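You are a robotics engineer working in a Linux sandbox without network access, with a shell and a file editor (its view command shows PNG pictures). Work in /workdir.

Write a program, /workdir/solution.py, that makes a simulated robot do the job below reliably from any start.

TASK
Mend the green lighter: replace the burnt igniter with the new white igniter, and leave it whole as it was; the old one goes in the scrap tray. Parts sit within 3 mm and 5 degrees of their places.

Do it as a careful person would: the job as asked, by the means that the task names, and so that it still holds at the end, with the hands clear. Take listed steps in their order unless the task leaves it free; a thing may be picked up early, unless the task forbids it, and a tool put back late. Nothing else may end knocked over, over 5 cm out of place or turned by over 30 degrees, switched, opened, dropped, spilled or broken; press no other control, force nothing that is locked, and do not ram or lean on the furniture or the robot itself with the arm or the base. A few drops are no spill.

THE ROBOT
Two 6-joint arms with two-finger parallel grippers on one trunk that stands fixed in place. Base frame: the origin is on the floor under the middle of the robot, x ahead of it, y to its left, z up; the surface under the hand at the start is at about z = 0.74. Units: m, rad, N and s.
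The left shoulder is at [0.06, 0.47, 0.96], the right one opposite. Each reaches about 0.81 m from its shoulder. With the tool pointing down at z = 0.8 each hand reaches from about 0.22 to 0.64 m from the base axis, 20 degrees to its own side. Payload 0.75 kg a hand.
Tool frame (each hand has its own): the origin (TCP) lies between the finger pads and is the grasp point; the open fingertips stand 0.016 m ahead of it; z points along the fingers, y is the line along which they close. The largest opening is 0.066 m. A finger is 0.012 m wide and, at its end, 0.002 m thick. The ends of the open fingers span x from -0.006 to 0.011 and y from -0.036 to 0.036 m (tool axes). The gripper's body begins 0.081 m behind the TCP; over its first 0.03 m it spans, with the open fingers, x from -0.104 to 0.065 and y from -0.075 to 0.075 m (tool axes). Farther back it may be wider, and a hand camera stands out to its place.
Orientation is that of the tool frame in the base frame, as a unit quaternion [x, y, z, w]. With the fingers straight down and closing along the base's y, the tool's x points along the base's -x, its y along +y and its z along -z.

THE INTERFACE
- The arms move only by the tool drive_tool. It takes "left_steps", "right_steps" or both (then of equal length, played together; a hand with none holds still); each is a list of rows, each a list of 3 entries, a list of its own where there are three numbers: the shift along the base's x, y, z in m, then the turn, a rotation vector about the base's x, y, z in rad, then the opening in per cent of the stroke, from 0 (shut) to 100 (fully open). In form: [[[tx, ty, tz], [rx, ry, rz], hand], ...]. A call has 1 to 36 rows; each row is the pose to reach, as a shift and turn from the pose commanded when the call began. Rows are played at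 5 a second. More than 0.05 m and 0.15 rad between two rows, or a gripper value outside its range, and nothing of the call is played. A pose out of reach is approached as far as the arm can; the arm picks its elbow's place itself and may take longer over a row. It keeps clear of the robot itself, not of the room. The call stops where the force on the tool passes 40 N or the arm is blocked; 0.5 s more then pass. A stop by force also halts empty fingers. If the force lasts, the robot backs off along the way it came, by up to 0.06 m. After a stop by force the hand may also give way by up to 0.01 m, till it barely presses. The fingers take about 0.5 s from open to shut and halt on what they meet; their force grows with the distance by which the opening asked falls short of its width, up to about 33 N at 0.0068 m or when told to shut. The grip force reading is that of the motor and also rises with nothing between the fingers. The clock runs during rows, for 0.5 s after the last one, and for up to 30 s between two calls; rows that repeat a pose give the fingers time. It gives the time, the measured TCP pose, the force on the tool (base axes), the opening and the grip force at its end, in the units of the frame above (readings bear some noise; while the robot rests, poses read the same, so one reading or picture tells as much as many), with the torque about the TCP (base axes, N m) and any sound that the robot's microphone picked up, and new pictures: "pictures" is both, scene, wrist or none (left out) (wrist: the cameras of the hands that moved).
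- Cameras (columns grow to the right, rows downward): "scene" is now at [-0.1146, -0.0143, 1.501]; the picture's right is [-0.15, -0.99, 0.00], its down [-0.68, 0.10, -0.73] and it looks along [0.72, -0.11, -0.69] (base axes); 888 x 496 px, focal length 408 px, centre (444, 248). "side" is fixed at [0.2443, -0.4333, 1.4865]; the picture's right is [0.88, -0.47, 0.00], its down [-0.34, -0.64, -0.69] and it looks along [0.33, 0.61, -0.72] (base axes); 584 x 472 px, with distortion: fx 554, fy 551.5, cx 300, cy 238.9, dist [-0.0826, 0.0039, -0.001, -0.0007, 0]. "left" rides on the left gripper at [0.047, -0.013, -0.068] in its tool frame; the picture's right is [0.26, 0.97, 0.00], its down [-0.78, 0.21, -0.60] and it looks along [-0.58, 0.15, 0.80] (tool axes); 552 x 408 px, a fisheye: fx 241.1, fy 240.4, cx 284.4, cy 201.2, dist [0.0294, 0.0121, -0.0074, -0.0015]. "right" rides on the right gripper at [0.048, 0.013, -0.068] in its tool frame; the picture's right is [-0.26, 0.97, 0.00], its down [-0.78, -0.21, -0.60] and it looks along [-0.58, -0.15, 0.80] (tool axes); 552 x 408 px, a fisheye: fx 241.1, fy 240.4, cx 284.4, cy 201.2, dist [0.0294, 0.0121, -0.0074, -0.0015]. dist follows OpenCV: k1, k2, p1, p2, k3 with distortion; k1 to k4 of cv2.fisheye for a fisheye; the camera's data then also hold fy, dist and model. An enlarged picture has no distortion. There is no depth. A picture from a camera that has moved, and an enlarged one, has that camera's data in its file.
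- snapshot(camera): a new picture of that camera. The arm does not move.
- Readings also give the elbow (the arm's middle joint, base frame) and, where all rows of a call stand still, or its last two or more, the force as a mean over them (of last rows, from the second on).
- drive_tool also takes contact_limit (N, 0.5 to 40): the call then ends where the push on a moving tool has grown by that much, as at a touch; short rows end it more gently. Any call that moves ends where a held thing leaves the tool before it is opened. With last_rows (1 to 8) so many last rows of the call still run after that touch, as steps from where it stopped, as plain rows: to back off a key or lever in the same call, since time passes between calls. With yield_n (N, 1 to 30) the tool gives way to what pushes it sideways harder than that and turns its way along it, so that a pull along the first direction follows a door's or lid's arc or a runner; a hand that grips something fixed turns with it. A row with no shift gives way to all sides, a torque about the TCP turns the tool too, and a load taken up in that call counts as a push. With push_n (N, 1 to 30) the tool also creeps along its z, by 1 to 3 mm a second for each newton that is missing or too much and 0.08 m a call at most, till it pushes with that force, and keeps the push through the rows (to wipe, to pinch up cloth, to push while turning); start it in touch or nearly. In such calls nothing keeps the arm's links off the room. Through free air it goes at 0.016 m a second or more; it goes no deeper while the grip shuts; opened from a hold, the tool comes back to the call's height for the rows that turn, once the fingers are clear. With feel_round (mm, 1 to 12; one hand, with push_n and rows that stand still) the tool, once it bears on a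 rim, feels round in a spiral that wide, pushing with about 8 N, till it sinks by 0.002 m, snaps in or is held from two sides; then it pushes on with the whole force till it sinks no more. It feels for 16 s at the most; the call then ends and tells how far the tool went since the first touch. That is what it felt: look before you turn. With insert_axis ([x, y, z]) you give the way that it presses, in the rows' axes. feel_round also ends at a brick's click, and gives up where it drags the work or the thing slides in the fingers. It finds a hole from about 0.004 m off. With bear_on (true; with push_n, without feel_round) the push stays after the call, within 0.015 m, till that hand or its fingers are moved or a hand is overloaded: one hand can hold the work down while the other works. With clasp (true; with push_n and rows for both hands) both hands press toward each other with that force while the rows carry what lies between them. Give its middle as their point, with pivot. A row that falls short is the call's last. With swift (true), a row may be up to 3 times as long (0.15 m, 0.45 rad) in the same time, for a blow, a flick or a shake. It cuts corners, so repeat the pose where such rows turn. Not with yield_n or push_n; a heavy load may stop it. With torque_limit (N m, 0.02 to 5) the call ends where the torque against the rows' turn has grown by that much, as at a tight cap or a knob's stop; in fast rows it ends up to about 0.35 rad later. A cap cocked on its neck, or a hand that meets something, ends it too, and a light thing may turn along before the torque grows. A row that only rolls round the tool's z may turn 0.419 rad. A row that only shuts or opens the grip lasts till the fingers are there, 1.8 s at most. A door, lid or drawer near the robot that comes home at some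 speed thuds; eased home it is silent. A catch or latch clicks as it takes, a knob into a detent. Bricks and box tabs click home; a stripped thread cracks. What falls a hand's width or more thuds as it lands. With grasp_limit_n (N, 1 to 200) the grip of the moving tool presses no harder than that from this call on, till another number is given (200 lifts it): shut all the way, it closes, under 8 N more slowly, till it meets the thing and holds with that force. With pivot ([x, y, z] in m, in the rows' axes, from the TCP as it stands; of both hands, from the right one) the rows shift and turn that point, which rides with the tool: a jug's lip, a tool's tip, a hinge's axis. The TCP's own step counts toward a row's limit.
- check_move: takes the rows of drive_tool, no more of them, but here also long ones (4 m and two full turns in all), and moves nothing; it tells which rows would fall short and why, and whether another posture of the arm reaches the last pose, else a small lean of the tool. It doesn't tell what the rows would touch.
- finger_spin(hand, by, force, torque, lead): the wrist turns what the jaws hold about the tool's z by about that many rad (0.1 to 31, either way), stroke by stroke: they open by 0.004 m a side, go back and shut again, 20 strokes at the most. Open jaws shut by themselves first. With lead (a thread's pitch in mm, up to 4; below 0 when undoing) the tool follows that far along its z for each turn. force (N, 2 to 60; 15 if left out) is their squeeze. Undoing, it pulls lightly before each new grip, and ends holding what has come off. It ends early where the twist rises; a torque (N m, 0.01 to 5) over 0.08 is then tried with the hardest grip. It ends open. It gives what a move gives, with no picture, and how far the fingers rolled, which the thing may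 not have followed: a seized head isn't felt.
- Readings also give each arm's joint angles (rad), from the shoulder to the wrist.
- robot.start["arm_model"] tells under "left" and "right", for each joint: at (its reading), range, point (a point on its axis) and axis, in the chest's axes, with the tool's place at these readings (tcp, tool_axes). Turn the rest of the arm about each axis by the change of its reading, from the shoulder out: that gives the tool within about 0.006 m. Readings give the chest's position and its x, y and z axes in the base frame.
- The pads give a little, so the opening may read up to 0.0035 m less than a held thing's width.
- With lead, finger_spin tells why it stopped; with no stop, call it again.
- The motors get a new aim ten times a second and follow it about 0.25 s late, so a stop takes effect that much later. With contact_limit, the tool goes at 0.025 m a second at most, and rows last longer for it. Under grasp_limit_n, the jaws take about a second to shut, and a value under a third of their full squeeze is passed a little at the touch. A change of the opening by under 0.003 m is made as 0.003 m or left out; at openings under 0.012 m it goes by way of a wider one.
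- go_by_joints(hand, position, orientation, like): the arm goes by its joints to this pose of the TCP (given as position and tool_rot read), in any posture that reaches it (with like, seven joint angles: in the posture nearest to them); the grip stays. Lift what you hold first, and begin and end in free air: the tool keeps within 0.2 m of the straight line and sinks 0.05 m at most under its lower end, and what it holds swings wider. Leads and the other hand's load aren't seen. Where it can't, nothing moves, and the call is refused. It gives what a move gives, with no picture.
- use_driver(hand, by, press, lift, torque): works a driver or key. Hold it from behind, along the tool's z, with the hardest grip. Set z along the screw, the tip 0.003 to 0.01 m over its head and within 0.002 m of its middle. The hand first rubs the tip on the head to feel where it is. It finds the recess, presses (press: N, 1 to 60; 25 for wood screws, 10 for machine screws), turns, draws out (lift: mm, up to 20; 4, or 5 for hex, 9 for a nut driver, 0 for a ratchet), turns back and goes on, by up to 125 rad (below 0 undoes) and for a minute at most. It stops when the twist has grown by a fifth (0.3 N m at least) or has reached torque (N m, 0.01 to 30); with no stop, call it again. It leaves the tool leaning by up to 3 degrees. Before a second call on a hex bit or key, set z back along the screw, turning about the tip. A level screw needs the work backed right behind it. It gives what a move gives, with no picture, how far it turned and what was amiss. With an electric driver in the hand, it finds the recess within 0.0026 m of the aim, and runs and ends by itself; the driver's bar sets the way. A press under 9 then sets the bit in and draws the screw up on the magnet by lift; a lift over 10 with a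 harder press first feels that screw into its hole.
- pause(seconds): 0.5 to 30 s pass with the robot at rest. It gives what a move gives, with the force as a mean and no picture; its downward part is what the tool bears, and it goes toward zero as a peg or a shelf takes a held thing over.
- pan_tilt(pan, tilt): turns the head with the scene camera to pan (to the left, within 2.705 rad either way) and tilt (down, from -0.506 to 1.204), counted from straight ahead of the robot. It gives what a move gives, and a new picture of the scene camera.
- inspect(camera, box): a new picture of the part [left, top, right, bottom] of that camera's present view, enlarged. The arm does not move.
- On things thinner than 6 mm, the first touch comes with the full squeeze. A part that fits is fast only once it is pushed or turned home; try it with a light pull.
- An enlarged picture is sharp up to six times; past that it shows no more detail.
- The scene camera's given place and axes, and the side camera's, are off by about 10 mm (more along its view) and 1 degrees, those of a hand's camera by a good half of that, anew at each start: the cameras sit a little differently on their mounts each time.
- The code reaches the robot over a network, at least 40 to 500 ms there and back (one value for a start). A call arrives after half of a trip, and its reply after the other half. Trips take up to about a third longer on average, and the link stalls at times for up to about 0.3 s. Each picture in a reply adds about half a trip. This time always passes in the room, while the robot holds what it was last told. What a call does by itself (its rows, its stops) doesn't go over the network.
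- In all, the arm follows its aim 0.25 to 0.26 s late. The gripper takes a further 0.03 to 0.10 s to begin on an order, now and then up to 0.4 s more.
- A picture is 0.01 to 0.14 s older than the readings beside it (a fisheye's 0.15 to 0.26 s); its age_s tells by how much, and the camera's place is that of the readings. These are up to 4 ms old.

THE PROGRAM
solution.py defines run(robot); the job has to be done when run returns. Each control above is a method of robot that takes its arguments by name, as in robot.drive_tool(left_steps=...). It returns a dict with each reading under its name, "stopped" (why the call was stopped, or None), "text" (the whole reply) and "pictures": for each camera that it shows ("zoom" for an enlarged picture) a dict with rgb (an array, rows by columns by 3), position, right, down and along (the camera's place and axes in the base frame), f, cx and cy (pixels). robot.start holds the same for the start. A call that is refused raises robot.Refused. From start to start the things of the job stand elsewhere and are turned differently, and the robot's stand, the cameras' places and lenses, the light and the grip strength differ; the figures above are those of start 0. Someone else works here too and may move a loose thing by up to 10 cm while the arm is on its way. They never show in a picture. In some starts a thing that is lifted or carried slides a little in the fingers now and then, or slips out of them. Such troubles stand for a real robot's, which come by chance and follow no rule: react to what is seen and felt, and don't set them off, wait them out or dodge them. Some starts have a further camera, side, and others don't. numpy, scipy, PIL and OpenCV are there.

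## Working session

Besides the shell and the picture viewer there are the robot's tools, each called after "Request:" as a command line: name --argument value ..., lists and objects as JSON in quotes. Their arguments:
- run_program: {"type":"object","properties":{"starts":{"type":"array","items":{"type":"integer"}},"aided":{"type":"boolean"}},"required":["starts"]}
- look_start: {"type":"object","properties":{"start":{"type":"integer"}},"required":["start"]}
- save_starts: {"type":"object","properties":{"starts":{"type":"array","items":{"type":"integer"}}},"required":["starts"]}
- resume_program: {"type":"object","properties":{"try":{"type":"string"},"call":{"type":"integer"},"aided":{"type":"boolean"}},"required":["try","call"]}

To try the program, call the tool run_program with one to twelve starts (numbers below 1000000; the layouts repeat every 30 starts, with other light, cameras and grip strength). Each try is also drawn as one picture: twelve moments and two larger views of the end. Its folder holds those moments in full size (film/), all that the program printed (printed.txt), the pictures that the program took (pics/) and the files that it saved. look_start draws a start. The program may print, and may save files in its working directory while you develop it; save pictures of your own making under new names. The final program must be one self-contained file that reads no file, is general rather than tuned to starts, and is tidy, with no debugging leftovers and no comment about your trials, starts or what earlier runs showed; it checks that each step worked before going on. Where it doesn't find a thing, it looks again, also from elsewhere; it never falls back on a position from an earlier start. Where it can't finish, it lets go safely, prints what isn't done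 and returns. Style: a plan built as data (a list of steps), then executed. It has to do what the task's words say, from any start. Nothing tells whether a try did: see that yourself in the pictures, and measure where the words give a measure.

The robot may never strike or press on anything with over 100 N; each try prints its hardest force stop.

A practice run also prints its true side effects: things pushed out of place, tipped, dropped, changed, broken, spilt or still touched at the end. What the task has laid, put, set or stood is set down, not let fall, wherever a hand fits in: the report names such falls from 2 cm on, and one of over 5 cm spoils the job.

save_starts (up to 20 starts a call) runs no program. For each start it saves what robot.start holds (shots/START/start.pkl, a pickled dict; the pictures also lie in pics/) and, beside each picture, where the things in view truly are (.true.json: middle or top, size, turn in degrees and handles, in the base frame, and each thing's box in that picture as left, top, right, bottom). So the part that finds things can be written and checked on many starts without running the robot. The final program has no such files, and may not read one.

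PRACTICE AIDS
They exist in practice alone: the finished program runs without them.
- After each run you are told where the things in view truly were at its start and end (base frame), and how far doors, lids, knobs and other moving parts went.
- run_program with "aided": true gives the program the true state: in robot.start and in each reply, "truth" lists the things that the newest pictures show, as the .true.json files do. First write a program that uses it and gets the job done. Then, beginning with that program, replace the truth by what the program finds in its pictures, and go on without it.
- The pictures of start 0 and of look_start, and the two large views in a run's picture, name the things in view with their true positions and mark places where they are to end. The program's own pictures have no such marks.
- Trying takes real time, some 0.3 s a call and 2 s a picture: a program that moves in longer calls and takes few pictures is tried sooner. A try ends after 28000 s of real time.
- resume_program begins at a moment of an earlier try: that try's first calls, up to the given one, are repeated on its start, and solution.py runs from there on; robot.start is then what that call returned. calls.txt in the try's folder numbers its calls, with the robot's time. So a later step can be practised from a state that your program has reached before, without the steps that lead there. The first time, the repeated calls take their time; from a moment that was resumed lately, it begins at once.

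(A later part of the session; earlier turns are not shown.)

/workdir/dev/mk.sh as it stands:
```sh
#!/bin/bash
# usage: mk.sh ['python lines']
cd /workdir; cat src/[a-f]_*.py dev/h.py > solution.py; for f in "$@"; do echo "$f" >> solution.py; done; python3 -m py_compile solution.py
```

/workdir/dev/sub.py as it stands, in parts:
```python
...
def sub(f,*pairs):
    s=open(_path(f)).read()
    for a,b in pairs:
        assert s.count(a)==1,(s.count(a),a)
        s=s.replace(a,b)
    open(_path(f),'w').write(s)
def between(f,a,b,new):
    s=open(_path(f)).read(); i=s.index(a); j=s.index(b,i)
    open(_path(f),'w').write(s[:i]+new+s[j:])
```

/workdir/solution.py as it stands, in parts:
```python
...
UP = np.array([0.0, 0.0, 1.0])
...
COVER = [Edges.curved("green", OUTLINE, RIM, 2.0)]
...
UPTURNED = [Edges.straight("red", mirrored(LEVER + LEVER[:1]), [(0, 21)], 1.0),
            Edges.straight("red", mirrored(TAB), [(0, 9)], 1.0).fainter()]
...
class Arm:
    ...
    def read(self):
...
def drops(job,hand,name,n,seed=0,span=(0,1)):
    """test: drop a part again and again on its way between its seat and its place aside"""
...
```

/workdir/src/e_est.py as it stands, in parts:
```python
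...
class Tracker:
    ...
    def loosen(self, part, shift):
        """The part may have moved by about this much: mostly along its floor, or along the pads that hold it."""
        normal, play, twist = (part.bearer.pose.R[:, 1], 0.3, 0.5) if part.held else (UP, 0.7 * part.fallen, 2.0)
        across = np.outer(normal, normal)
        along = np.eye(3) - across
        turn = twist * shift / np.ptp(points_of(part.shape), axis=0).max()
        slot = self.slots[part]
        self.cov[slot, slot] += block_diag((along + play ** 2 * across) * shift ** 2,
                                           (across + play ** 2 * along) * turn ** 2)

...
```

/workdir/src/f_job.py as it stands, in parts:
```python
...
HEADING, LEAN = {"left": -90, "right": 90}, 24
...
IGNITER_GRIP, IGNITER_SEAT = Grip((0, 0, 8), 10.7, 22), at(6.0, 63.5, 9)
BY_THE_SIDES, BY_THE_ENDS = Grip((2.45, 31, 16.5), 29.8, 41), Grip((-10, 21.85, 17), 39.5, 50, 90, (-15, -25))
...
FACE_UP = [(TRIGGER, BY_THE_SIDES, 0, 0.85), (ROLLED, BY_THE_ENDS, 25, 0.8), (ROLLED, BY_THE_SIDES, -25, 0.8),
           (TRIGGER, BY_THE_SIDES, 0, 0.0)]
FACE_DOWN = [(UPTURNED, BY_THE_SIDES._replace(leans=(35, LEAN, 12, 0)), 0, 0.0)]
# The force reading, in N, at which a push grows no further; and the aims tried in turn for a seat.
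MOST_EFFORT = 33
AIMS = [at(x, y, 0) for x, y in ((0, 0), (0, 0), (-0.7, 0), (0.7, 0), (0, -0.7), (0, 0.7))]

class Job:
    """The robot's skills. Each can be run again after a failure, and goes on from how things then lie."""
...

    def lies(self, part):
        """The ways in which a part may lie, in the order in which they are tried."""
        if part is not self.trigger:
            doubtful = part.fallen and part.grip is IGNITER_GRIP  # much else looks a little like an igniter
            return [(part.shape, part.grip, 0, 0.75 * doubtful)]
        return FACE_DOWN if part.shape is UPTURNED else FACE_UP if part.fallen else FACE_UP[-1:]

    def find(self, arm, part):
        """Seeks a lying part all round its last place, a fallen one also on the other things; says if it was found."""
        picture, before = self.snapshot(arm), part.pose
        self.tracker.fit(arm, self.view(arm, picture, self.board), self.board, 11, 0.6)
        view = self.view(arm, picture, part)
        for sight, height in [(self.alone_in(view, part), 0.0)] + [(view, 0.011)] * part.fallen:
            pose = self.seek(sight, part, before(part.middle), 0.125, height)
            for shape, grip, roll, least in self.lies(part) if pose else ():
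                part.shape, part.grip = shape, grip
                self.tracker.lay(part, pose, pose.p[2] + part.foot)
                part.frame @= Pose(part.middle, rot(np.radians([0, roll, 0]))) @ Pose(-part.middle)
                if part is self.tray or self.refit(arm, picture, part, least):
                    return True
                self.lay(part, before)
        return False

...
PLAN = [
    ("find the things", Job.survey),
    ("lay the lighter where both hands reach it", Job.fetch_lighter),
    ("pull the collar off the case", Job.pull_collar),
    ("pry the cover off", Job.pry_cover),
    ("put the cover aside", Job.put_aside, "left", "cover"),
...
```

```bash
cd /workdir; cat src/a_geo.py src/b_pic.py src/c_shapes.py
```

```text
"""Mends the green lighter: collar, cover and trigger off, igniter changed, all put back.

The joints are soft and their readings are off by degrees, so every move is aimed by the hand
cameras: outlines of the parts are fitted to the pictures, and one filter keeps track of the
parts and of the arms' errors. The job itself is the list PLAN at the end.
"""
import copy
import itertools
from collections import namedtuple

import cv2
import numpy as np
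from scipy.interpolate import CubicSpline
from scipy.linalg import block_diag
from scipy.ndimage import map_coordinates
from scipy.spatial import cKDTree
from scipy.spatial.transform import Rotation

MM = 0.001
UP = np.array([0.0, 0.0, 1.0])
HANDS = ("left", "right")


class Trouble(Exception):
    """Something didn't go as it should."""


# ---------------------------------------------------------------- geometry

def rot(vector):
    return Rotation.from_rotvec(vector).as_matrix()


def rotvec(matrix):
    return Rotation.from_matrix(matrix).as_rotvec()


def unit(v):
    return v / (np.linalg.norm(v, axis=-1, keepdims=True) + 1e-12)


class Pose:
    """A rigid frame: origin p and axes R."""

    def __init__(self, p=(0, 0, 0), R=None):
        self.p = np.array(p, float)
        self.R = np.eye(3) if R is None else np.array(R, float)

    @staticmethod
    def flat(x, y, z, yaw):
        return Pose((x, y, z), rot(UP * yaw))

    def __matmul__(self, other):
        return Pose(self.p + self.R @ other.p, self.R @ other.R)

    def __call__(self, points):
        return np.asarray(points, float) @ self.R.T + self.p

    def inv(self):
        return Pose(-self.R.T @ self.p, self.R.T)

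    def shifted(self, shift):
        return Pose(self.p + shift, self.R)

    def nudged(self, twist):
        return Pose(self.p + twist[:3], rot(twist[3:]) @ self.R)

    def twist_to(self, other):
        return np.r_[other.p - self.p, rotvec(other.R @ self.R.T)]

    def raised(self, height):
        return self.shifted(UP * height)

    @property
    def yaw(self):
        return np.arctan2(-self.R[0, 1], self.R[1, 1])

    @property
    def angle(self):
        return np.linalg.norm(rotvec(self.R))


def at(x, y, z, R=None):
    """A pose given in mm."""
    return Pose(np.array([x, y, z]) * MM, R)


def pointing(heading, lean):
    """Tool axes: fingers down, camera on the side of `heading`, fingertips leaning that way; in degrees."""
    return Rotation.from_euler("ZYX", [heading, -lean, 180], degrees=True).as_matrix()


class Chain:
    """Kinematics of one arm, from the robot's own arm model."""
    JOINTS = [0, 1, 3, 4, 5, 6]

    def __init__(self, model, chest):
        self.rest = np.array(model["at"])[self.JOINTS]
        self.range = np.array(model["range"])[self.JOINTS]
        self.points = np.array(model["point"])[self.JOINTS] + chest
        self.axes = unit(np.array(model["axis"])[self.JOINTS])
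        axes = Rotation.from_matrix(np.array(model["tool_axes"]).T).as_matrix()
        self.tool = Pose(np.array(model["tcp"]) + chest, axes)

    def forward(self, q):
        """The TCP's pose and its Jacobian."""
        link, axes, points = Pose(), [], []
        for point, axis, R in zip(self.points, self.axes, rot(self.axes * (q - self.rest)[:, None])):
            axes.append(link.R @ axis)
            points.append(link(point))
            link = link @ Pose(point - R @ point, R)
        tcp = link @ self.tool
        return tcp, np.vstack([np.cross(axes, tcp.p - points).T, np.transpose(axes)])

    def inverse(self, tcp, q):
        for _ in range(50):
            here, J = self.forward(q)
            miss = here.twist_to(tcp)
            if np.abs(miss).max() < 1e-6:
                break
            step = np.linalg.solve(J.T @ J + 1e-6 * np.eye(6), J.T @ miss)
            q = q + step / max(1.0, np.abs(step).max() / 0.3)
        return q


# ---------------------------------------------------------------- pictures

def sample(image, uv):
    return map_coordinates(image, [uv[..., 1], uv[..., 0]], order=1, mode="nearest")


class Edges:
    """Edge points of a thing, in its own frame.

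    Each point is a ring of candidates, of which the outermost one makes the outline from a given
    view. Seen from the camera, the picture's `channel` is higher to the left of the direction `along`.
    Faint edges are used where they show, but aren't missed where they don't.
    """

    def __init__(self, channel, rings, along, faint=False):
        self.channel, self.rings, self.along, self.faint = channel, rings, along, faint

    def fainter(self):
        return Edges(self.channel, self.rings, self.along, True)

    @staticmethod
    def of_wall(channel, line, along, profile):
        """A wall over a line in the plane, with a profile of (inset, height); in mm."""
        inward = along[:, ::-1] * [-1, 1]
        inset, height = np.transpose(profile)
        xy = line[:, None] + inward[:, None] * inset[:, None]
        rings = np.concatenate([xy, np.broadcast_to(height[:, None], xy[..., :1].shape)], -1)
        return Edges(channel, rings * MM, np.c_[along, np.zeros(len(along))])

    @staticmethod
    def curved(channel, knots, profile, step):
        knots = np.array(knots, float)
        length = np.r_[0, np.cumsum(np.linalg.norm(np.diff(knots, axis=0), axis=1))]
        curve, places = CubicSpline(length, knots, bc_type="natural"), np.arange(step / 2, length[-1], step)
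        return Edges.of_wall(channel, curve(places), unit(curve(places, 1)), profile)

    @staticmethod
    def straight(channel, corners, profile, step):
        line, along = [], []
        for a, b in zip(np.array(corners[:-1], float), np.array(corners[1:], float)):
            n = max(2, int(np.linalg.norm(b - a) / step))
            line += [a + (b - a) * (i + 1) / (n + 1) for i in range(n)]
            along += [unit(b - a)] * n
        return Edges.of_wall(channel, np.array(line), np.array(along), profile)

    def outline(self, pose, eye):
        """The outline's points and directions, for a thing at `pose` seen from `eye`."""
        rings, along = pose(self.rings), self.along @ pose.R.T
        sight = unit(rings - eye)
        outward = np.cross(sight.mean(1), along)
        return rings[np.arange(len(rings)), np.einsum("nkc,nc->nk", sight, outward).argmax(1)], along


def points_of(shape):
    return np.vstack([edges.rings.reshape(-1, 3) for edges in shape])


class Picture:
    """One picture with its camera; `pose` may be replaced by a better one."""

    def __init__(self, data):
        axes = np.stack([data["right"], data["down"], data["along"]], 1)
        self.pose = Pose(data["position"], Rotation.from_matrix(axes).as_matrix())
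        self.focal = np.array([data["f"], data.get("fy", data["f"])])
        self.centre = np.array([data["cx"], data["cy"]]) - 0.5
        self.fisheye = tuple(data["dist"]) if data.get("model") == "fisheye" else ()
        self.rgb = cv2.GaussianBlur(np.asarray(data["rgb"], np.float32), (0, 0), 0.7)
        self.clear = np.zeros(self.rgb.shape[:2], np.uint8)
        self.clear[3:-3, 3:-3] = 1
        if self.fisheye:
            v, u = np.indices(self.clear.shape)
            self.clear[np.hypot(u - self.centre[0], v - self.centre[1]) > 1.09 * self.focal[0]] = 0
        r, g, b = self.rgb.transpose(2, 0, 1)
        light, green = r + g + b, (g - 0.6 * r - 0.4 * b) / 6
        self.channels = {
            "green": green,
            "red": -green,
            "brass": (r - b) / 12,
            "gleam": (r - b) / 12 + light / 50,
            "cool": (b - r) / (light + 30) / 0.02,
            "light": light / 25,
            "dark": -light / 25,
        }
        self.bold = {**self.channels, "red": np.maximum(r - 2 * g + b, 40) / 12}  # for seeking: red, not just ungreen

    def _stretch(self, angle):
        return 1 + sum(k * angle ** (2 * i + 2) for i, k in enumerate(self.fisheye))

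    def project(self, points):
        X = (np.asarray(points) - self.pose.p) @ self.pose.R
        if not self.fisheye:
            return X[..., :2] / np.maximum(X[..., 2:], 1e-3) * self.focal + self.centre
        radius = np.hypot(X[..., 0], X[..., 1]) + 1e-12
        angle = np.minimum(np.arctan2(radius, X[..., 2]), 1.5)
        return X[..., :2] * (angle * self._stretch(angle) / radius)[..., None] * self.focal + self.centre

    def without(self, *bodies):
        """The same picture, with what lies behind these bodies (sets of points) marked as hidden."""
        view = copy.copy(self)
        view.clear = self.clear.copy()
        for points in bodies:
            hull = cv2.convexHull(np.round(self.project(points)).astype(np.int32))
            cv2.fillConvexPoly(view.clear, hull, 0)
            cv2.polylines(view.clear, [hull], True, 0, 4)
        return view

    def measure(self, edges, pose, reach):
        """Seeks the edges of a thing at `pose` within `reach` pixels.

        Gives, for each edge point in view: its place, the pixels per metre by which it would move
        across the edge, the pixels by which the picture's edge is off, and whether there is one.
        """
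        points, along = edges.outline(pose, self.pose.p)
        uv = self.project(points)
        seen = sample(self.clear, uv) > 0
        points, along, uv = points[seen], along[seen], uv[seen]
        tangent = unit(self.project(points + 1e-4 * along) - uv)
        normal = tangent[:, ::-1] * [-1, 1]
        slope = np.stack([((self.project(points + 1e-5 * e) - uv) * normal).sum(1) / 1e-5 for e in np.eye(3)], 1)
        steps = np.arange(-reach - 1.5, reach + 1.51, 0.5)
        line = uv[:, None] + steps[:, None] * normal[:, None]
        profile = sum(sample(self.channels[edges.channel], line + k * tangent[:, None]) for k in (-1, 0, 1)) / 3
        fall = (profile[:, :-4] - profile[:, 4:]) * sample(self.clear, line[:, 2:-2])
        n, best = np.arange(len(uv)), fall[:, 1:-1].argmax(1) + 1
        before, peak, after = fall[n, best - 1], fall[n, best], fall[n, best + 1]
        fine = np.clip(0.5 * (before - after) / np.minimum(before - 2 * peak + after, -1e-9), -1, 1)
        return points, slope, steps[best + 2] + 0.5 * fine, (peak > 1) & (peak >= np.maximum(before, after))

    def patch(self, channel, centre, radius):
        """The points of the level plane through `centre` at which a bold colour is seen, within about `radius`."""
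        steps = np.arange(-radius, radius, MM)
        grid = centre + np.stack(np.meshgrid(steps, steps, [0.0]), -1).reshape(-1, 3)
        uv = self.project(grid)
        return grid[sample(self.bold[channel], uv) * sample(self.clear, uv) > 5]

    def seek(self, shape, centre, radius, turn):
        """Where a thing lies flat within `radius` of `centre`, turned by up to `turn`: (score up to 1, pose).

        The picture is redrawn as seen from above, and the outline is slid and turned over it.
        """
        shape = [edges for edges in shape if not edges.faint]
        own = points_of(shape)
        middle = (own.min(0) + own.max(0)) / 2
        size = np.linalg.norm((own - middle)[:, :2], axis=1).max()
        centre = centre + UP * middle[2]
        cell = max(size / 45, 0.5 * np.linalg.norm(centre - self.pose.p) / self.focal[0], 0.8 * MM)
        half, span = int(1.3 * size / cell) + 2, int(radius / cell)
        steps = np.arange(-half - span, half + span + 1) * cell
        grid = centre + np.stack(np.meshgrid(steps, steps, [0.0], indexing="ij"), -1)[:, :, 0]
        uv = self.project(grid)
        clear = np.float32(cv2.erode(sample(self.clear, uv), np.ones((3, 3))))
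        slopes = {}
        for name in {edges.channel for edges in shape}:
            slope = np.stack(np.gradient(cv2.GaussianBlur(sample(self.bold[name], uv), (0, 0), 1.1)), -1)
            slopes[name] = np.float32(slope * clear[..., None] / np.sqrt((slope ** 2).sum(-1, keepdims=True) + 0.36))
        count, best = sum(len(edges.rings) for edges in shape), (-1.0, None)
        for yaw in np.linspace(-turn, turn, int(turn * size / cell) + 4):
            pose = Pose.flat(*centre, yaw) @ Pose(-middle)
            needed = np.zeros((2 * half + 1, 2 * half + 1), np.float32)
            stencils = {name: np.zeros((*needed.shape, 2), np.float32) for name in slopes}
            for edges in shape:
                points, along = edges.outline(pose, self.pose.p)
                sight = points - self.pose.p
                points = self.pose.p + sight * (centre[2] - self.pose.p[2]) / sight[:, 2:]
                i, j = np.clip(np.round((points - centre)[:, :2] / cell).astype(int) + half, 0, 2 * half).T
                np.add.at(stencils[edges.channel], (i, j), along[:, 1::-1] * [-1, 1] / count)
                np.add.at(needed, (i, j), 1 / count)
            score = sum(cv2.matchTemplate(slopes[name], stencils[name], cv2.TM_CCORR) for name in slopes)
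            score /= np.maximum(cv2.matchTemplate(clear, needed, cv2.TM_CCORR), 0.7)
            i, j = np.unravel_index(score.argmax(), score.shape)
            if score[i, j] > best[0]:
                best = (score[i, j], pose.shifted([(i - span) * cell, (j - span) * cell, 0]))
        return best


# ---------------------------------------------------------------- the things' shapes
# In mm. The lighter's y points to its tail, its x to the trigger's side, and z is counted from the
# surface that it lies on; the cover and the trigger share its frame when they are in place.

def box(x, y, middle=0.0):
    return [(a, b + middle) for a, b in ((-x, -y), (x, -y), (x, y), (-x, y), (-x, -y))]


def mirrored(corners, middle=2.5):
    return [(2 * middle - x, y) for x, y in corners[::-1]]


TABLE_Z, BOARD_Z, TRAY_FLOOR = 0.740, 0.751, 4 * MM
SEAM, HEIGHT, BARREL_X, BARREL_TOP = 13.0, 26.0, -6.8, 18.0
COLLAR_ON, COLLAR_OFF, BARREL_TIP = -30.0, -122.0, -150.0
OUTLINE = [(2.8, -17.3), (6.1, -14.3), (11.3, -11.4), (16.5, -8.3), (21.5, -3.1), (25.1, 4.2), (26.8, 14.0),
           (27.0, 24.0), (26.3, 34.0), (25.2, 44.0), (22.3, 64.0), (19.4, 84.0), (17.0, 104.0),
           (14.8, 124.0), (12.9, 133.8), (10.3, 140.6), (5.6, 144.7), (-2.0, 146.5), (-8.0, 146.8),
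           (-15.0, 146.0), (-21.4, 143.5), (-25.0, 137.2), (-26.5, 128.0), (-26.9, 104.0), (-26.5, 84.0),
           (-25.8, 64.0), (-24.8, 44.0), (-23.5, 24.0), (-21.6, 4.1), (-20.0, -5.8), (-17.5, -18.3)]
RIM = [(0.08, 20.0), (0.14, 22.0), (0.42, 23.5), (0.95, 24.7), (1.85, 25.5), (3.0, 26.0)]
OCTAGON = [(7, 1), (0, 8), (0, 18), (7, 25)]
ROD = [(5 - 5 * np.cos(a), SEAM + 5 * np.sin(a)) for a in np.linspace(-1.5, 1.5, 21)]

BOARD = [Edges.straight("cool", box(128, 318), [(0, 0)], 5.0)]
TRAY = [Edges.straight("light", box(36, 41), [(0, 5)], 2.0), Edges.straight("dark", box(43, 48), [(0, 21)], 2.0)]
COVER = [Edges.curved("green", OUTLINE, RIM, 2.0)]
SHELL = [Edges.curved("green", OUTLINE, [(0, SEAM - 1), (0, SEAM)], 2.0)]
BARREL = [Edges.straight("cool", [(BARREL_X + 5 * s, y) for y in (-104, -48)[::s]], ROD, 2.0).fainter()
          for s in (1, -1)]
COLLAR = [Edges.straight("dark", [(12 * s, y) for y in (-8, 12)[::s]], OCTAGON, 1.0) for s in (1, -1)] + [
    Edges.straight("dark", [(x * s, 13 * s) for x in xs], [(0, 7), (0, top)], 0.4)
    for s, wide, top in ((1, 11, 21), (-1, 9.5, 19)) for xs in ((wide, 5.5), (-5.5, -wide))]
LEVER = [(1.4, 41.6), (-12.9, 41.6), (-12.9, 2.1), (-6.85, 2.1), (-6.85, 19.2), (-1.2, 23.0), (4.9, 24.2),
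         (12.55, 22.9), (17.9, 19.85), (17.9, 41.6), (10.5, 41.6)]
TAB = [(10.5, 41.6), (10.5, 48.6), (1.4, 48.6), (1.4, 41.6)]
TRIGGER = [Edges.straight("red", LEVER + TAB[1:], [(0, 21)], 1.0)]
ROLLED = [Edges.straight("red", LEVER, [(0, 6), (0, 21)], 1.0), Edges.straight("red", TAB, [(0, 18), (0, 21)], 1.0)]
UPTURNED = [Edges.straight("red", mirrored(LEVER + LEVER[:1]), [(0, 21)], 1.0),
            Edges.straight("red", mirrored(TAB), [(0, 9)], 1.0).fainter()]
PLUNGER = Edges.straight("dark", [(-3.6, -12), (-3.6, -20.4), (3.6, -20.4), (3.6, -12)], [(0, 2.6), (0, 9.4)], 1.0)
NEW = [Edges.straight("gleam", [(5.5, 9.5), (5.5, 20.35), (-5.5, 20.35), (-5.5, 9.5)], [(0, 11.7)], 0.8),
       Edges.straight("light", [(-5.9, 5), (-5.9, -11), (5.9, -11), (5.9, 5)], [(0, 11.7)], 1.0),
       Edges.straight("brass", [(-5.5, 9), (5.5, 9)], [(0, 11.7)], 0.8).fainter(), PLUNGER]
NEW_FROM_AFAR = [Edges.straight("brass", box(5.5, 5.7, 14.7), [(0, 1), (0, 11.7)], 0.8),
                 Edges.straight("dark", box(5.5, 5.7, 14.7), [(0, 1), (0, 11.7)], 1.6),
                 Edges.straight("light", box(5.9, 10, -1), [(0, 11.7)], 1.6),
                 Edges.straight("dark", box(3.6, 4.5, -16), [(0, 2.6), (0, 9.4)], 0.8)]
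BURNT = [Edges.straight("dark", [(5.9, -11), (5.9, 20.5), (-5.9, 20.5), (-5.9, -11)], [(0, 0.5), (0, 11.5)], 1.0),
         Edges.straight("dark", [(-5.7, 8.8), (5.7, 8.8)], [(0, 11.7)], 0.8), PLUNGER.fainter()]

# The fingers and their rail, in the frame of their tips, and the hand cameras' usual poses in that frame; in m.
TIP, STROKE = at(2.5, 0, 16), 0.066
RAIL = np.array([(-0.02, y, z) for y in (-0.01, 0.01) for z in (-0.08, -0.1)])
MOUNT = {"left": Pose((0.0450, -0.0126, -0.0836), rot([-0.5434, -0.4182, 1.2640])),
         "right": Pose((0.0451, 0.0126, -0.0835), rot([-0.4478, -0.5826, 1.7592]))}


def finger_section(width, side, up, bulge=0.0):
    """The four corners of one finger's cross-section, `up` metres from its tip."""
    inner, outer = width / 2 + 0.09 * up, width / 2 + 0.00156 + 0.451 * up + bulge
    front, back = 0.005 + 0.2 * up, -0.005 - 0.328 * up
    return np.array([[front, side * outer, -up], [front, side * inner, -up],
                     [back, side * inner, -up], [back, side * outer, -up]])


def finger_edges(width):
    points, along = [], []
    for side in (-1, 1):
        end, root = finger_section(width, side, 0.0), finger_section(width, side, 0.03)
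        for a, b in ((root[0], end[0]), (end[1], end[2]), (end[2], root[2])):
            n = int(np.linalg.norm(b - a) / 0.0012)
            points += [a + (b - a) * (i + 0.5) / n for i in range(1, n - 1)]
            along += [side * unit(b - a)] * (n - 2)
    return Edges("dark", np.array(points)[:, None], np.array(along))
```

```bash
cd /workdir; cat dev/h.py; cat dev/drop5.txt; echo ------; cat dev/drop7.txt; cat dev/show.sh
```

```text
# ------------- dev harness
import pickle, os, time, io
np.set_printoptions(linewidth=200,formatter=dict(float=lambda x:'%.1f'%x,int=lambda x:'%d'%x))
def fmt(p): return '%s%s'%(np.round(p.p*1e3,1),np.round(np.degrees(rotvec(p.R)),1))
LOG=open('log.txt','w'); LOOKS=[]; NC=[0]; TRUTH={}; RAW=[]
def log(*a): print('',file=LOG); print(*a,file=LOG,flush=True,end='')
_call=Link.call
def call(s,c,**k):
    NC[0]+=1
    class Spy:
        Refused=s.robot.Refused
        def __getattr__(_,n):
            def f(**kk):
                r=getattr(robot,n)(**kk); s.last=r; return r
            return f
    robot=s.robot; s.robot=Spy(); s.last=None
    try: return _call(s,c,**k)
    finally:
        s.robot=robot; r=s.last
        if r:
            for t in r.get('truth',[]):
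                if 'centre' in t: TRUTH[t['name']]=t
            extra=[l[:150] for l in r['text'].splitlines() if not l.startswith(('stops so','left','right','chest','head','time','truth','pict'))]
            if c=='drive_tool':
                a=s.arms['right_steps' in k]; h=a.hand
                print('\n  #%d t%.0f %s n%d tip%s F%s w%.1f %s'%(NC[0],r['time_s'],h[0].upper(),len(k[h+'_steps']),np.round(a.pose.p*1e3,1),np.round(r[h+'_contact_force']).astype(int),a.width*1e3,' '.join(extra)),end='',file=LOG)
            elif c=='snapshot': s.pos=list(r['pictures'][k['camera']]['position']); s.n=NC[0]
Link.call=call
_play=Arm.play
def play(s,*a,**k):
    _play(s,*a,**k); print(' e%s'%np.round((s.command-s.q)*1e3).astype(int),file=LOG,end='')
Arm.play=play
_move=Arm.move
def move(s,goal,opening=None,free=True):
    _move(s,goal,opening,free); print(' miss',np.round(goal.twist_to(s.pose)*[1e3,1e3,1e3,57.3,57.3,57.3],1),'' if free else 'touch',file=LOG,end='')
Arm.move=move
_fit=Tracker.fit
def fit(s,a,pic,part,reach,least):
    rel=a.pose.inv()@part.pose; t0=a.pose; ok=_fit(s,a,pic,part,reach,least); d=(a.pose@rel).twist_to(part.pose)*[1e3,1e3,1e3,57.3,57.3,57.3]
    log('    fit[%d] #%d %s %s%s r%d %s %.2f n%d chi%.0f d%s tipd%s'%(len(LOOKS),a.link.n,a.hand[0].upper(),part.name,'(held)'*part.held,reach,'ok' if ok else 'NO',*s.quality,np.round(d,1),np.round((a.pose.p-t0.p)*1e3,1)),fmt(part.pose) if ok and part.name!='board' else '')
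    c=a.pose@a.mount
    LOOKS.append(dict(hand=a.hand,position=a.link.pos,n=a.link.n,cam=(c.p,c.R),clear=np.packbits(pic.clear),part=part.name,pose=(part.pose.p,part.pose.R),shape=[(e.channel,e.rings,e.along,e.faint) for e in part.shape],truth=dict(TRUTH)))
    return ok
Tracker.fit=fit
_seek=Job.seek
def seek(s,pic,part,c,r,h=0.0):
    p=_seek(s,pic,part,c,r,h); log('    seek %s %.2f'%(part.name,s.score),fmt(p) if p else None); return p
Job.seek=seek
_mount=find_mount
def find_mount(p,h,w):
    m=_mount(p,h,w); log('    mount',h,m and fmt(MOUNT[h].inv()@m)); return m
_lift=Job.lift; _let=Job.let_go
def note(s):
    if hasattr(s,'miss'): log('   SEAT',s.miss[0]*1e3,fmt(s.miss[1])); del s.miss; truth()
def lift(s,a): note(s); _lift(s,a)
def let_go(s,a,o): note(s); _let(s,a,o)
Job.lift=lift; Job.let_go=let_go
def truth():
    log('   TRUTH',*['%s %s y%.0f t%.0f |'%(n[:9],np.round(np.array(t['centre'])*1e3).astype(int),t['yaw'],t['tilt']) for n,t in TRUTH.items() if 'gas l' not in n])
class Pk(pickle.Pickler):
    def persistent_id(s,o):
        for n in ('Pose','Part','Arm','Link','Job','Tracker','Chain','Edges','Grip'):
            if o is globals()[n]: return n
class Up(pickle.Unpickler):
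    def persistent_load(s,n): return globals()[n]
def save(job,name):
    l=job.link; keep=l.robot,l.reply,l.last; l.robot=l.reply=l.last=None
    Pk(open(name,'wb')).dump((job,NC[0])); l.robot,l.reply,l.last=keep
def load(robot,name):
    job,NC[0]=Up(open('/workdir/runs/'+name,'rb')).load(); job.link.robot=robot; job.link.reply=robot.start
    for p in job.parts: p.missed=getattr(p,'missed',False); p.grip=IGNITER_GRIP if 'igniter' in p.name else p.grip; p.faces=(TRIGGER,UPTURNED) if p is job.trigger else None
    job.left.side,job.right.side=1,-1
    return job
RESUME=None; LAST=99; PATCH=lambda job:None
def run(robot):
    job,first=(load(robot,'%s/state%d.pkl'%RESUME[:2]),RESUME[-1]) if RESUME else (Job(robot),0)
    PATCH(job); job.link.last=None; t0=time.process_time(); marks=[]
    try:
        for number,(title,skill,*arguments) in enumerate(PLAN):
            if number<first: continue
            save(job,'state%d.pkl'%number); marks.append('%d@%d'%(number,NC[0]))
            if number>LAST: break
            job.link.sounds.clear(); CARRY[:]=0,number
            for _ in range(ATTEMPTS):
                log('=== %d %s (call %d)'%(number,title,NC[0]))
                trouble=attempt(skill,job,*arguments); truth()
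                if hasattr(job,'off'): log('   off',fmt(job.off)); del job.off
                if hasattr(job,'force'): log('   force',job.force); marks.append('f%d'%job.force); del job.force
                if not trouble: break
                print('TROUBLE',number,'call',NC[0],trouble[:160]); log('!!! TROUBLE',trouble)
                for _ in range(3):
                    t=attempt(job.regroup)
                    if not t: break
                    print('  regroup:',t[:100]); log('!!! regroup',t)
            else:
                attempt(job.withdraw); print('NOT DONE',number); break
        else: print('MENDED')
    finally:
        pickle.dump(LOOKS,open('looks.pkl','wb')); print(*marks,'cpu %.0f'%(time.process_time()-t0))
# slips on purpose: SLIP={step:(nth carry in that step, how)}; how = 'drop'
SLIP={}; CARRY=[0,None]
_carry=Job.carry
def carry(s,arm,pose,free=True):
    CARRY[0]+=1; k=(CARRY[1],CARRY[0])
    if k in SLIP:
        part=s.load(arm); start=part.pose; t=SLIP.pop(k); log('### SLIP',part.name,t)
        arm.move(start.nudged(start.twist_to(pose)*t)@part.frame.inv(),free=free); w=arm.width
        arm.play([arm.command],min(STROKE,w+0.008),rest=2); arm.play([arm.command],0.0,rest=4); truth()
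        raise Trouble('dropped on purpose')
    return _carry(s,arm,pose,free)
Job.carry=carry
def shove(job,hand,name,dx,dy,yaw=0):
    """test: lay a part elsewhere without the program knowing"""
    arm,part=job.alone(hand),getattr(job,name); before=part.pose
    if name=='collar':
        job.locate(arm,job.lighter); job.locate(arm,part); job.take(arm,part); job.tracker.hold(part,arm); job.slide_collar([-140,-160,-180]); job.lift(arm)
    else: job.pick(arm,part)
    goal=Pose.flat(before.p[0]+dx*MM,before.p[1]+dy*MM,0,np.radians(yaw)); job.set_down(arm,goal); job.lay(part,before); truth()
def once(name,fn):
    """test: replace a Job method for its first call"""
    orig=getattr(Job,name)
    def f(s,*a):
        setattr(Job,name,orig); return fn(s,orig,*a)
    setattr(Job,name,f)
def pickrun(robot,cands):
    """choose the saved state whose try matches this start"""
    for cand in cands:
        job,_=Up(open('/workdir/runs/%s/state%d.pkl'%cand[:2],'rb')).load()
        q=np.array(robot.start['right_joint angles'])[Chain.JOINTS]; l=np.array(robot.start['left_joint angles'])[Chain.JOINTS]
        yield np.abs(job.right.q-q).sum()+np.abs(job.left.q-l).sum(),cand
_run=run
def run(robot):
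    global RESUME
    if isinstance(RESUME,list): RESUME=min(pickrun(robot,RESUME))[1]; print('resumed',RESUME)
    _run(robot)
def flip(job,x,y,yaw):
    """test: lay the trigger upside down there"""
    global LEAN; job.link.last=None; arm,part=job.alone('right'),job.trigger
    for n in range(4):
        LEAN=35; job.pick(arm,part); LEAN=24
        arm.move(at(400,-280,840,pointing(120,20))); arm.move(at(400,-280,840,pointing(120,-105))); arm.move(at(400,-280,825,pointing(120,-105)))
        job.lose(part); job.grips.pop(arm); arm.jaws(0.05); arm.move(at(400,-280,850,pointing(120,0)))
        job.locate(arm,part); truth(); print('flipped:',part.shape is UPTURNED,fmt(part.pose))
        if part.shape is UPTURNED: break
    job.take(arm,part); job.tracker.hold(part,arm); job.look(arm,part); job.lift(arm)
    job.set_down(arm,Pose.flat(x*MM,y*MM,0,np.radians(yaw))); job.lose(part); job.locate(arm,part); truth(); save(job,'state99.pkl'); print('laid at call',NC[0])
_turn=Job.turn_over
def turn_over(s,arm,part):
    orig=Arm.play
    def p(a,*x,**k):
        orig(a,*x,**k)
        if FILM: s.snapshot(arm); s.link.call('snapshot',camera='scene'); t=TRUTH['red trigger']; print(' T',np.round(np.array(t['centre'])*1e3).astype(int),'y%.0f t%.0f'%(t['yaw'],t['tilt']),file=LOG,end='')
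    Arm.play=p
    try: _turn(s,arm,part)
    finally: Arm.play=orig
Job.turn_over=turn_over; FILM=False
def slipped(j,name,x,y):
    """test: go on just after a slip"""
    j.link.last=None
    for a in j.arms: a.read(); a.restart()
    part=getattr(j,name); j.lay(part,at(x,y,0)); part.fallen=True; j.let_go(j.right,12)
def drops(job,hand,name,n,seed=0,span=(0,1)):
    """test: drop a part again and again on its way between its seat and its place aside"""
    job.link.last=None; arm,part=job.alone(hand),getattr(job,name); rng=np.random.default_rng(int(abs(job.left.q.sum())*1e5)+seed)
    key=[k for k in ('red trigger','green case cover','white igniter','burnt igniter') if {'new':'white','burnt':'burnt'}.get(name,name) in k][0]
    for i in range(n):
        for _ in range(5):
            t=attempt(job.pick,arm,part)
            if not t: break
            print('  trouble',t[:80]); log('!!!',t)
            for _ in range(3):
                if not attempt(job.regroup): break
        else: print('GAVE UP at call',NC[0]); raise SystemExit
        a=job.lighter.pose@part.seat; b={'new':at(485,285,0),'burnt':job.tray.pose}.get(name) or job.free_place(part); s=rng.uniform(*span)
        goal=job.cruising(part,Pose.flat(*(a.p+(b.p-a.p)*s)[:2],0,a.yaw)).shifted(rng.normal(0,0.004,3))
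        t=attempt(job.carry,arm,goal); w=arm.width
        attempt(lambda:(arm.play([arm.command],min(STROKE,w+0.008),rest=2),arm.play([arm.command],0.0,rest=4)))
        attempt(job.regroup); attempt(job.snapshot,arm); attempt(lambda:job.link.call('snapshot',camera='scene')); t=TRUTH[key]
        print('drop %.2f call %d'%(s,NC[0]),np.round(np.array(t['centre'])*1e3).astype(int),'y%.0f t%.0f'%(t['yaw'],t['tilt'])); save(job,'state%d.pkl'%(50+i))
_topple=Job.topple
def topple(s,arm,part):
    log('### topple',part.name); _topple(s,arm,part); s.link.call('snapshot',camera='scene'); s.snapshot(arm); truth()
    t=[v for k,v in TRUTH.items() if {'new':'white'}.get(part.name.split()[0],part.name.split()[0]) in k][0]; print('  toppled',np.round(np.array(t['centre'])*1e3).astype(int),'y%.0f t%.0f'%(t['yaw'],t['tilt']))
Job.topple=topple
LAST=5
_aside=Job.put_aside
def put_aside(s,hand,name):
    if name=='trigger' and not hasattr(s,'dropped'):
        s.dropped=True
        try: drops(s,hand,name,ND,span=(0.02,0.2))
        except SystemExit: return
    _aside(s,hand,name)
PLAN[5]=(PLAN[5][0],put_aside,*PLAN[5][2:])
------
LAST=7
_aside=Job.put_aside; _scrap=Job.scrap; _fitp=Job.fit
def wrap(orig,n):
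    def f(s,hand,name,*a):
        if name!='trigger' and not hasattr(s,'d'+name):
            setattr(s,'d'+name,True); print(name)
            try: drops(s,hand,name,n)
            except SystemExit: return
        orig(s,hand,name,*a)
    return f
for k,n in ((4,3),(6,4),(7,4)): PLAN[k]=(PLAN[k][0],wrap(PLAN[k][1],n),*PLAN[k][2:])
show () 
{ 
    awk -v a=$2 -v b=$3 '{ if (match($0,/#[0-9]+/)) n=substr($0,RSTART+1,RLENGTH-1)+0; if (n>=a && n<=b) print }' runs/$1/log.txt | grep -v "board r" | cut -c1-${4:-175}
}
```

```bash
cd /workdir; grep -n -A9 "def loosen" old/src_103/e_est.py; cat dev/sub.py; ls old; ls runs | tail -30
```

```text
98:    def loosen(self, part, shift):
99-        """The part may have moved by about this much: on its floor, or mostly along the pads that hold it."""
100-        normal, play, twist = (part.bearer.pose.R[:, 1], 0.3, 0.5) if part.held else (UP, 0.0, 2.0)
101-        across = np.outer(normal, normal)
102-        along = np.eye(3) - across
103-        turn = twist * shift / np.ptp(points_of(part.shape), axis=0).max()
104-        slot = self.slots[part]
105-        self.cov[slot, slot] += block_diag((along + play ** 2 * across) * shift ** 2,
106-                                           (across + play ** 2 * along) * turn ** 2)
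107-
def _path(f): return '/workdir/'+(f if '/' in f else 'src/'+f)
def sub(f,*pairs):
    s=open(_path(f)).read()
    for a,b in pairs:
        assert s.count(a)==1,(s.count(a),a)
        s=s.replace(a,b)
    open(_path(f),'w').write(s)
def between(f,a,b,new):
    s=open(_path(f)).read(); i=s.index(a); j=s.index(b,i)
    open(_path(f),'w').write(s[:i]+new+s[j:])
final_103.py
h1.py
src1
src2
src_044
src_054
src_056
src_059
src_060
src_065
src_068
src_070
src_075
src_076
src_077
src_082
src_084
src_094
src_095
src_102
src_103
src_110
098_start126
099_start109
100_start106
101_start120
102_start107
103_start127
103_start128
103_start129
103_start130
104_start127
104_start128
104_start131
104_start132
105_start133
105_start134
105_start135
105_start136
105_start137
105_start138
106_start135
107_start135
108_start134
109_start136
110_start138
111_start150
111_start151
111_start152
111_start153
111_start154
111_start155
```

```bash
cd /workdir; python3 - <<'E'
exec(open('/workdir/dev/sub.py').read())
sub('e_est.py',
 ('"""The part may have moved by about this much: mostly along its floor, or along the pads that hold it."""','"""The part may have moved by about this much: on its floor, or mostly along the pads that hold it."""'),
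 ('(UP, 0.7 * part.fallen, 2.0)','(UP, 0.0, 2.0)'))
between('f_job.py','    def lies(self, part):','    def find(self, arm, part):','''    def lies(self, part):
        """The ways in which a part may lie, in the order in which they are tried."""
        if part is self.trigger:
            return FACE_DOWN if part.shape is UPTURNED else FACE_UP if part.fallen else FACE_UP[-1:]
        if part is self.cover and part.fallen:
            return [(COVER, part.grip, *lean) for lean in COVER_LEANS]
        doubtful = part.fallen and part.grip is IGNITER_GRIP  # much else looks a little like an igniter
        return [(part.shape, part.grip, 0, 0.75 * doubtful)]

''')
sub('f_job.py',
 ('''FACE_DOWN = [(UPTURNED, BY_THE_SIDES._replace(leans=(35, LEAN, 12, 0)), 0, 0.0)]
''','''FACE_DOWN = [(UPTURNED, BY_THE_SIDES._replace(leans=(35, LEAN, 12, 0)), 0, 0.0)]
# Likewise the rolls and shares for a fallen cover, which may lean on the case.
COVER_LEANS = [(0, 0.94), (-20, 0.9), (20, 0.9), (0, 0.0)]
'''))
E
cat > dev/drop4.txt <<'E'
LAST=4
_aside=Job.put_aside
def put_aside(s,hand,name):
    if name=='cover' and not hasattr(s,'dropped'):
        s.dropped=True
        try: drops(s,hand,name,ND,span=(0.05,0.6))
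        except SystemExit: return
    _aside(s,hand,name)
PLAN[4]=(PLAN[4][0],put_aside,*PLAN[4][2:])
E
bash dev/mk.sh "$(cat dev/drop4.txt)" "ND=5"; awk 'length>120' src/*.py; tail -15 solution.py
```

```text
_topple=Job.topple
def topple(s,arm,part):
    log('### topple',part.name); _topple(s,arm,part); s.link.call('snapshot',camera='scene'); s.snapshot(arm); truth()
    t=[v for k,v in TRUTH.items() if {'new':'white'}.get(part.name.split()[0],part.name.split()[0]) in k][0]; print('  toppled',np.round(np.array(t['centre'])*1e3).astype(int),'y%.0f t%.0f'%(t['yaw'],t['tilt']))
Job.topple=topple
LAST=4
_aside=Job.put_aside
def put_aside(s,hand,name):
    if name=='cover' and not hasattr(s,'dropped'):
        s.dropped=True
        try: drops(s,hand,name,ND,span=(0.05,0.6))
        except SystemExit: return
    _aside(s,hand,name)
PLAN[4]=(PLAN[4][0],put_aside,*PLAN[4][2:])
ND=5
```

```bash
cd /workdir; grep -n "COVER_LEANS" solution.py; grep -n "UP, 0.0, 2.0" solution.py; python3 -m py_compile solution.py && echo ok; ls runs | tail -3
```

```text
725:COVER_LEANS = [(0, 0.94), (-20, 0.9), (20, 0.9), (0, 0.0)]
834:            return [(COVER, part.grip, *lean) for lean in COVER_LEANS]
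649:        normal, play, twist = (part.bearer.pose.R[:, 1], 0.3, 0.5) if part.held else (UP, 0.0, 2.0)
ok
111_start153
111_start154
111_start155
```

Request:
run_program --starts '[152,156,157,158]' --aided true

```text
start 152: the program ran to its end; ended at 529 s after 496 calls; force stops 0; side effects: gl shell was pushed out of place; picture: runs/112_start152/film.png
truly, at the start (base frame, m): white igniter middle [0.485, 0.285, 0.757], turned -90.0 degrees; red trigger middle [0.574, 0.172, 0.764], turned -90.0 degrees; green case cover middle [0.572, 0.202, 0.771], turned -90.0 degrees; nose collar middle [0.565, 0.116, 0.764], turned 88.0 degrees; scrap tray top [0.485, -0.135, 0.755], turned -90.0 degrees; scrap tray middle [0.485, -0.135, 0.762], turned -90.0 degrees; gas lighter board middle [0.555, 0.12, 0.745], turned -90.0 degrees; green lighter middle [0.572, 0.146, 0.76], turned -90.0 degrees
truly, at the end (base frame, m): gas tank middle [0.261, 0.041, 0.752], turned -91.0 degrees; white igniter middle [0.485, 0.285, 0.757], turned -90.0 degrees; red trigger middle [0.27, -0.042, 0.753], turned -91.0 degrees; green case cover middle [0.216, 0.018, 0.746], turned -99.0 degrees; nose collar middle [0.264, -0.177, 0.752], turned 0.0 degrees; burnt igniter middle [0.269, -0.002, 0.758], turned -104.0 degrees; scrap tray top [0.485, -0.135, 0.755], turned -90.0 degrees; scrap tray middle [0.485, -0.135, 0.762], turned -90.0 degrees; green lighter middle [0.268, -0.067, 0.749], turned -90.0 degrees
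drop 0.50 call 135 [382 99 757] y-85 t26
  trouble the left hand doesn't get to the cover
drop 0.36 call 215 [350 63 757] y-84 t28
drop 0.31 call 257 [325 34 757] y-92 t25
drop 0.38 call 301 [286 57 756] y-92 t26
  trouble the left hand doesn't get to the cover
  trouble the cover isn't where it should be
drop 0.17 call 410 [241 21 746] y-96 t0
TROUBLE 4 call 460 the left hand doesn't get to the cover
TROUBLE 4 call 486 the right hand doesn't get to the lighter
TROUBLE 4 call 494 the left hand can't reach there
TROUBLE 4 call 495 the left hand can't reach there
TROUBLE 4 call 495 the left hand can't reach there
TROUBLE 4 call 495 the left hand can't reach there
TROUBLE 4 call 495 the left hand can't reach there
TROUBLE 4 call 495 the left hand can't reach there
NOT DONE 4
0@0 1@12 2@42 f12 3@91 f10 4@126 cpu 28

start 156: the program ran to its end; ended at 360 s after 299 calls; force stops 1, the hardest at 40 N; side effects: gl shell was pushed out of place; picture: runs/112_start156/film.png
truly, at the start (base frame, m): white igniter middle [0.485, 0.284, 0.757], turned -90.0 degrees; red trigger middle [0.575, 0.171, 0.764], turned -90.0 degrees; green case cover middle [0.572, 0.202, 0.771], turned -90.0 degrees; nose collar middle [0.565, 0.116, 0.764], turned 88.0 degrees; scrap tray top [0.485, -0.135, 0.755], turned -90.0 degrees; scrap tray middle [0.485, -0.135, 0.762], turned -90.0 degrees; green lighter middle [0.572, 0.146, 0.76], turned -90.0 degrees; gas lighter board middle [0.555, 0.12, 0.745], turned -90.0 degrees
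truly, at the end (base frame, m): gas tank middle [0.422, 0.063, 0.752], turned -90.0 degrees; white igniter middle [0.498, 0.285, 0.757], turned -87.0 degrees; red trigger middle [0.431, -0.019, 0.753], turned -89.0 degrees; green case cover middle [0.364, 0.137, 0.746], turned -90.0 degrees; nose collar middle [0.424, -0.164, 0.752], turned 2.0 degrees; burnt igniter middle [0.434, 0.019, 0.755], turned -90.0 degrees; scrap tray top [0.522, -0.134, 0.755], turned -87.0 degrees; green lighter middle [0.429, -0.045, 0.749], turned -90.0 degrees; gas lighter board middle [0.578, 0.125, 0.745], turned -87.0 degrees; scrap tray middle [0.522, -0.134, 0.762], turned -87.0 degrees; gas lighter leaflet middle [0.815, 0.151, 0.873], turned -89.0 degrees
drop 0.24 call 132 [369 62 762] y-97 t9
drop 0.40 call 163 [364 84 759] y-96 t8
drop 0.42 call 186 [335 85 758] y-111 t28
drop 0.20 call 232 [406 50 762] y-92 t7
drop 0.31 call 255 [386 82 758] y-96 t27
0@0 1@12 2@38 f18 3@89 f8 4@123 5@299 cpu 18

start 157: the program ran to its end; ended at 402 s after 306 calls; force stops 0; side effects: gl shell was pushed out of place; picture: runs/112_start157/film.png
truly, at the start (base frame, m): white igniter middle [0.485, 0.285, 0.757], turned -90.0 degrees; red trigger middle [0.574, 0.172, 0.764], turned -90.0 degrees; green case cover middle [0.572, 0.202, 0.771], turned -90.0 degrees; nose collar middle [0.565, 0.116, 0.764], turned 88.0 degrees; scrap tray top [0.485, -0.135, 0.755], turned -90.0 degrees; scrap tray middle [0.485, -0.135, 0.762], turned -90.0 degrees; gas lighter board middle [0.555, 0.12, 0.745], turned -90.0 degrees; green lighter middle [0.572, 0.146, 0.76], turned -90.0 degrees
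truly, at the end (base frame, m): gas tank middle [0.411, 0.045, 0.752], turned -85.0 degrees; white igniter middle [0.496, 0.286, 0.757], turned -87.0 degrees; red trigger middle [0.427, -0.036, 0.753], turned -85.0 degrees; green case cover middle [0.375, 0.135, 0.754], turned -93.0 degrees; nose collar middle [0.432, -0.176, 0.752], turned 7.0 degrees; burnt igniter middle [0.427, 0.002, 0.755], turned -85.0 degrees; scrap tray top [0.516, -0.133, 0.755], turned -87.0 degrees; green lighter middle [0.427, -0.062, 0.749], turned -85.0 degrees; gas lighter board middle [0.574, 0.125, 0.745], turned -87.0 degrees; scrap tray middle [0.516, -0.133, 0.762], turned -87.0 degrees; gas lighter leaflet middle [0.806, 0.103, 0.873], turned -88.0 degrees
drop 0.25 call 131 [369 60 761] y-102 t11
drop 0.29 call 162 [354 52 758] y-109 t30
drop 0.29 call 189 [355 57 758] y-112 t30
drop 0.58 call 231 [398 94 759] y-98 t8
drop 0.23 call 281 [428 32 764] y-88 t27
0@0 1@12 2@38 f18 3@89 f6 4@122 5@306 cpu 19

start 158: the program ran to its end; ended at 450 s after 363 calls; force stops 0; side effects: gl shell was pushed out of place; picture: runs/112_start158/film.png
truly, at the start (base frame, m): white igniter middle [0.485, 0.284, 0.757], turned -90.0 degrees; red trigger middle [0.575, 0.171, 0.764], turned -90.0 degrees; green case cover middle [0.572, 0.202, 0.771], turned -90.0 degrees; nose collar middle [0.565, 0.116, 0.764], turned 88.0 degrees; scrap tray top [0.485, -0.135, 0.755], turned -90.0 degrees; scrap tray middle [0.485, -0.135, 0.762], turned -90.0 degrees; gas lighter board middle [0.555, 0.12, 0.745], turned -90.0 degrees; green lighter middle [0.572, 0.146, 0.76], turned -90.0 degrees
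truly, at the end (base frame, m): 
drop 0.19 call 140 [381 54 757] y-85 t30
drop 0.57 call 163 [370 136 757] y-81 t21
drop 0.33 call 205 [341 42 760] y-90 t7
drop 0.58 call 228 [361 84 757] y-85 t25
drop 0.07 call 286 [302 -26 796] y-92 t20
TROUBLE 4 call 311 the cover isn't where it should be
TROUBLE 4 call 318 the cover isn't where it should be
TROUBLE 4 call 322 the cover isn't where it should be
TROUBLE 4 call 328 the cover isn't where it should be
TROUBLE 4 call 337 the cover isn't where it should be
TROUBLE 4 call 346 the cover isn't where it should be
TROUBLE 4 call 355 the cover isn't where it should be
TROUBLE 4 call 362 the cover isn't where it should be
NOT DONE 4
0@0 1@12 2@39 f14 3@86 f8 4@131 cpu 26
```

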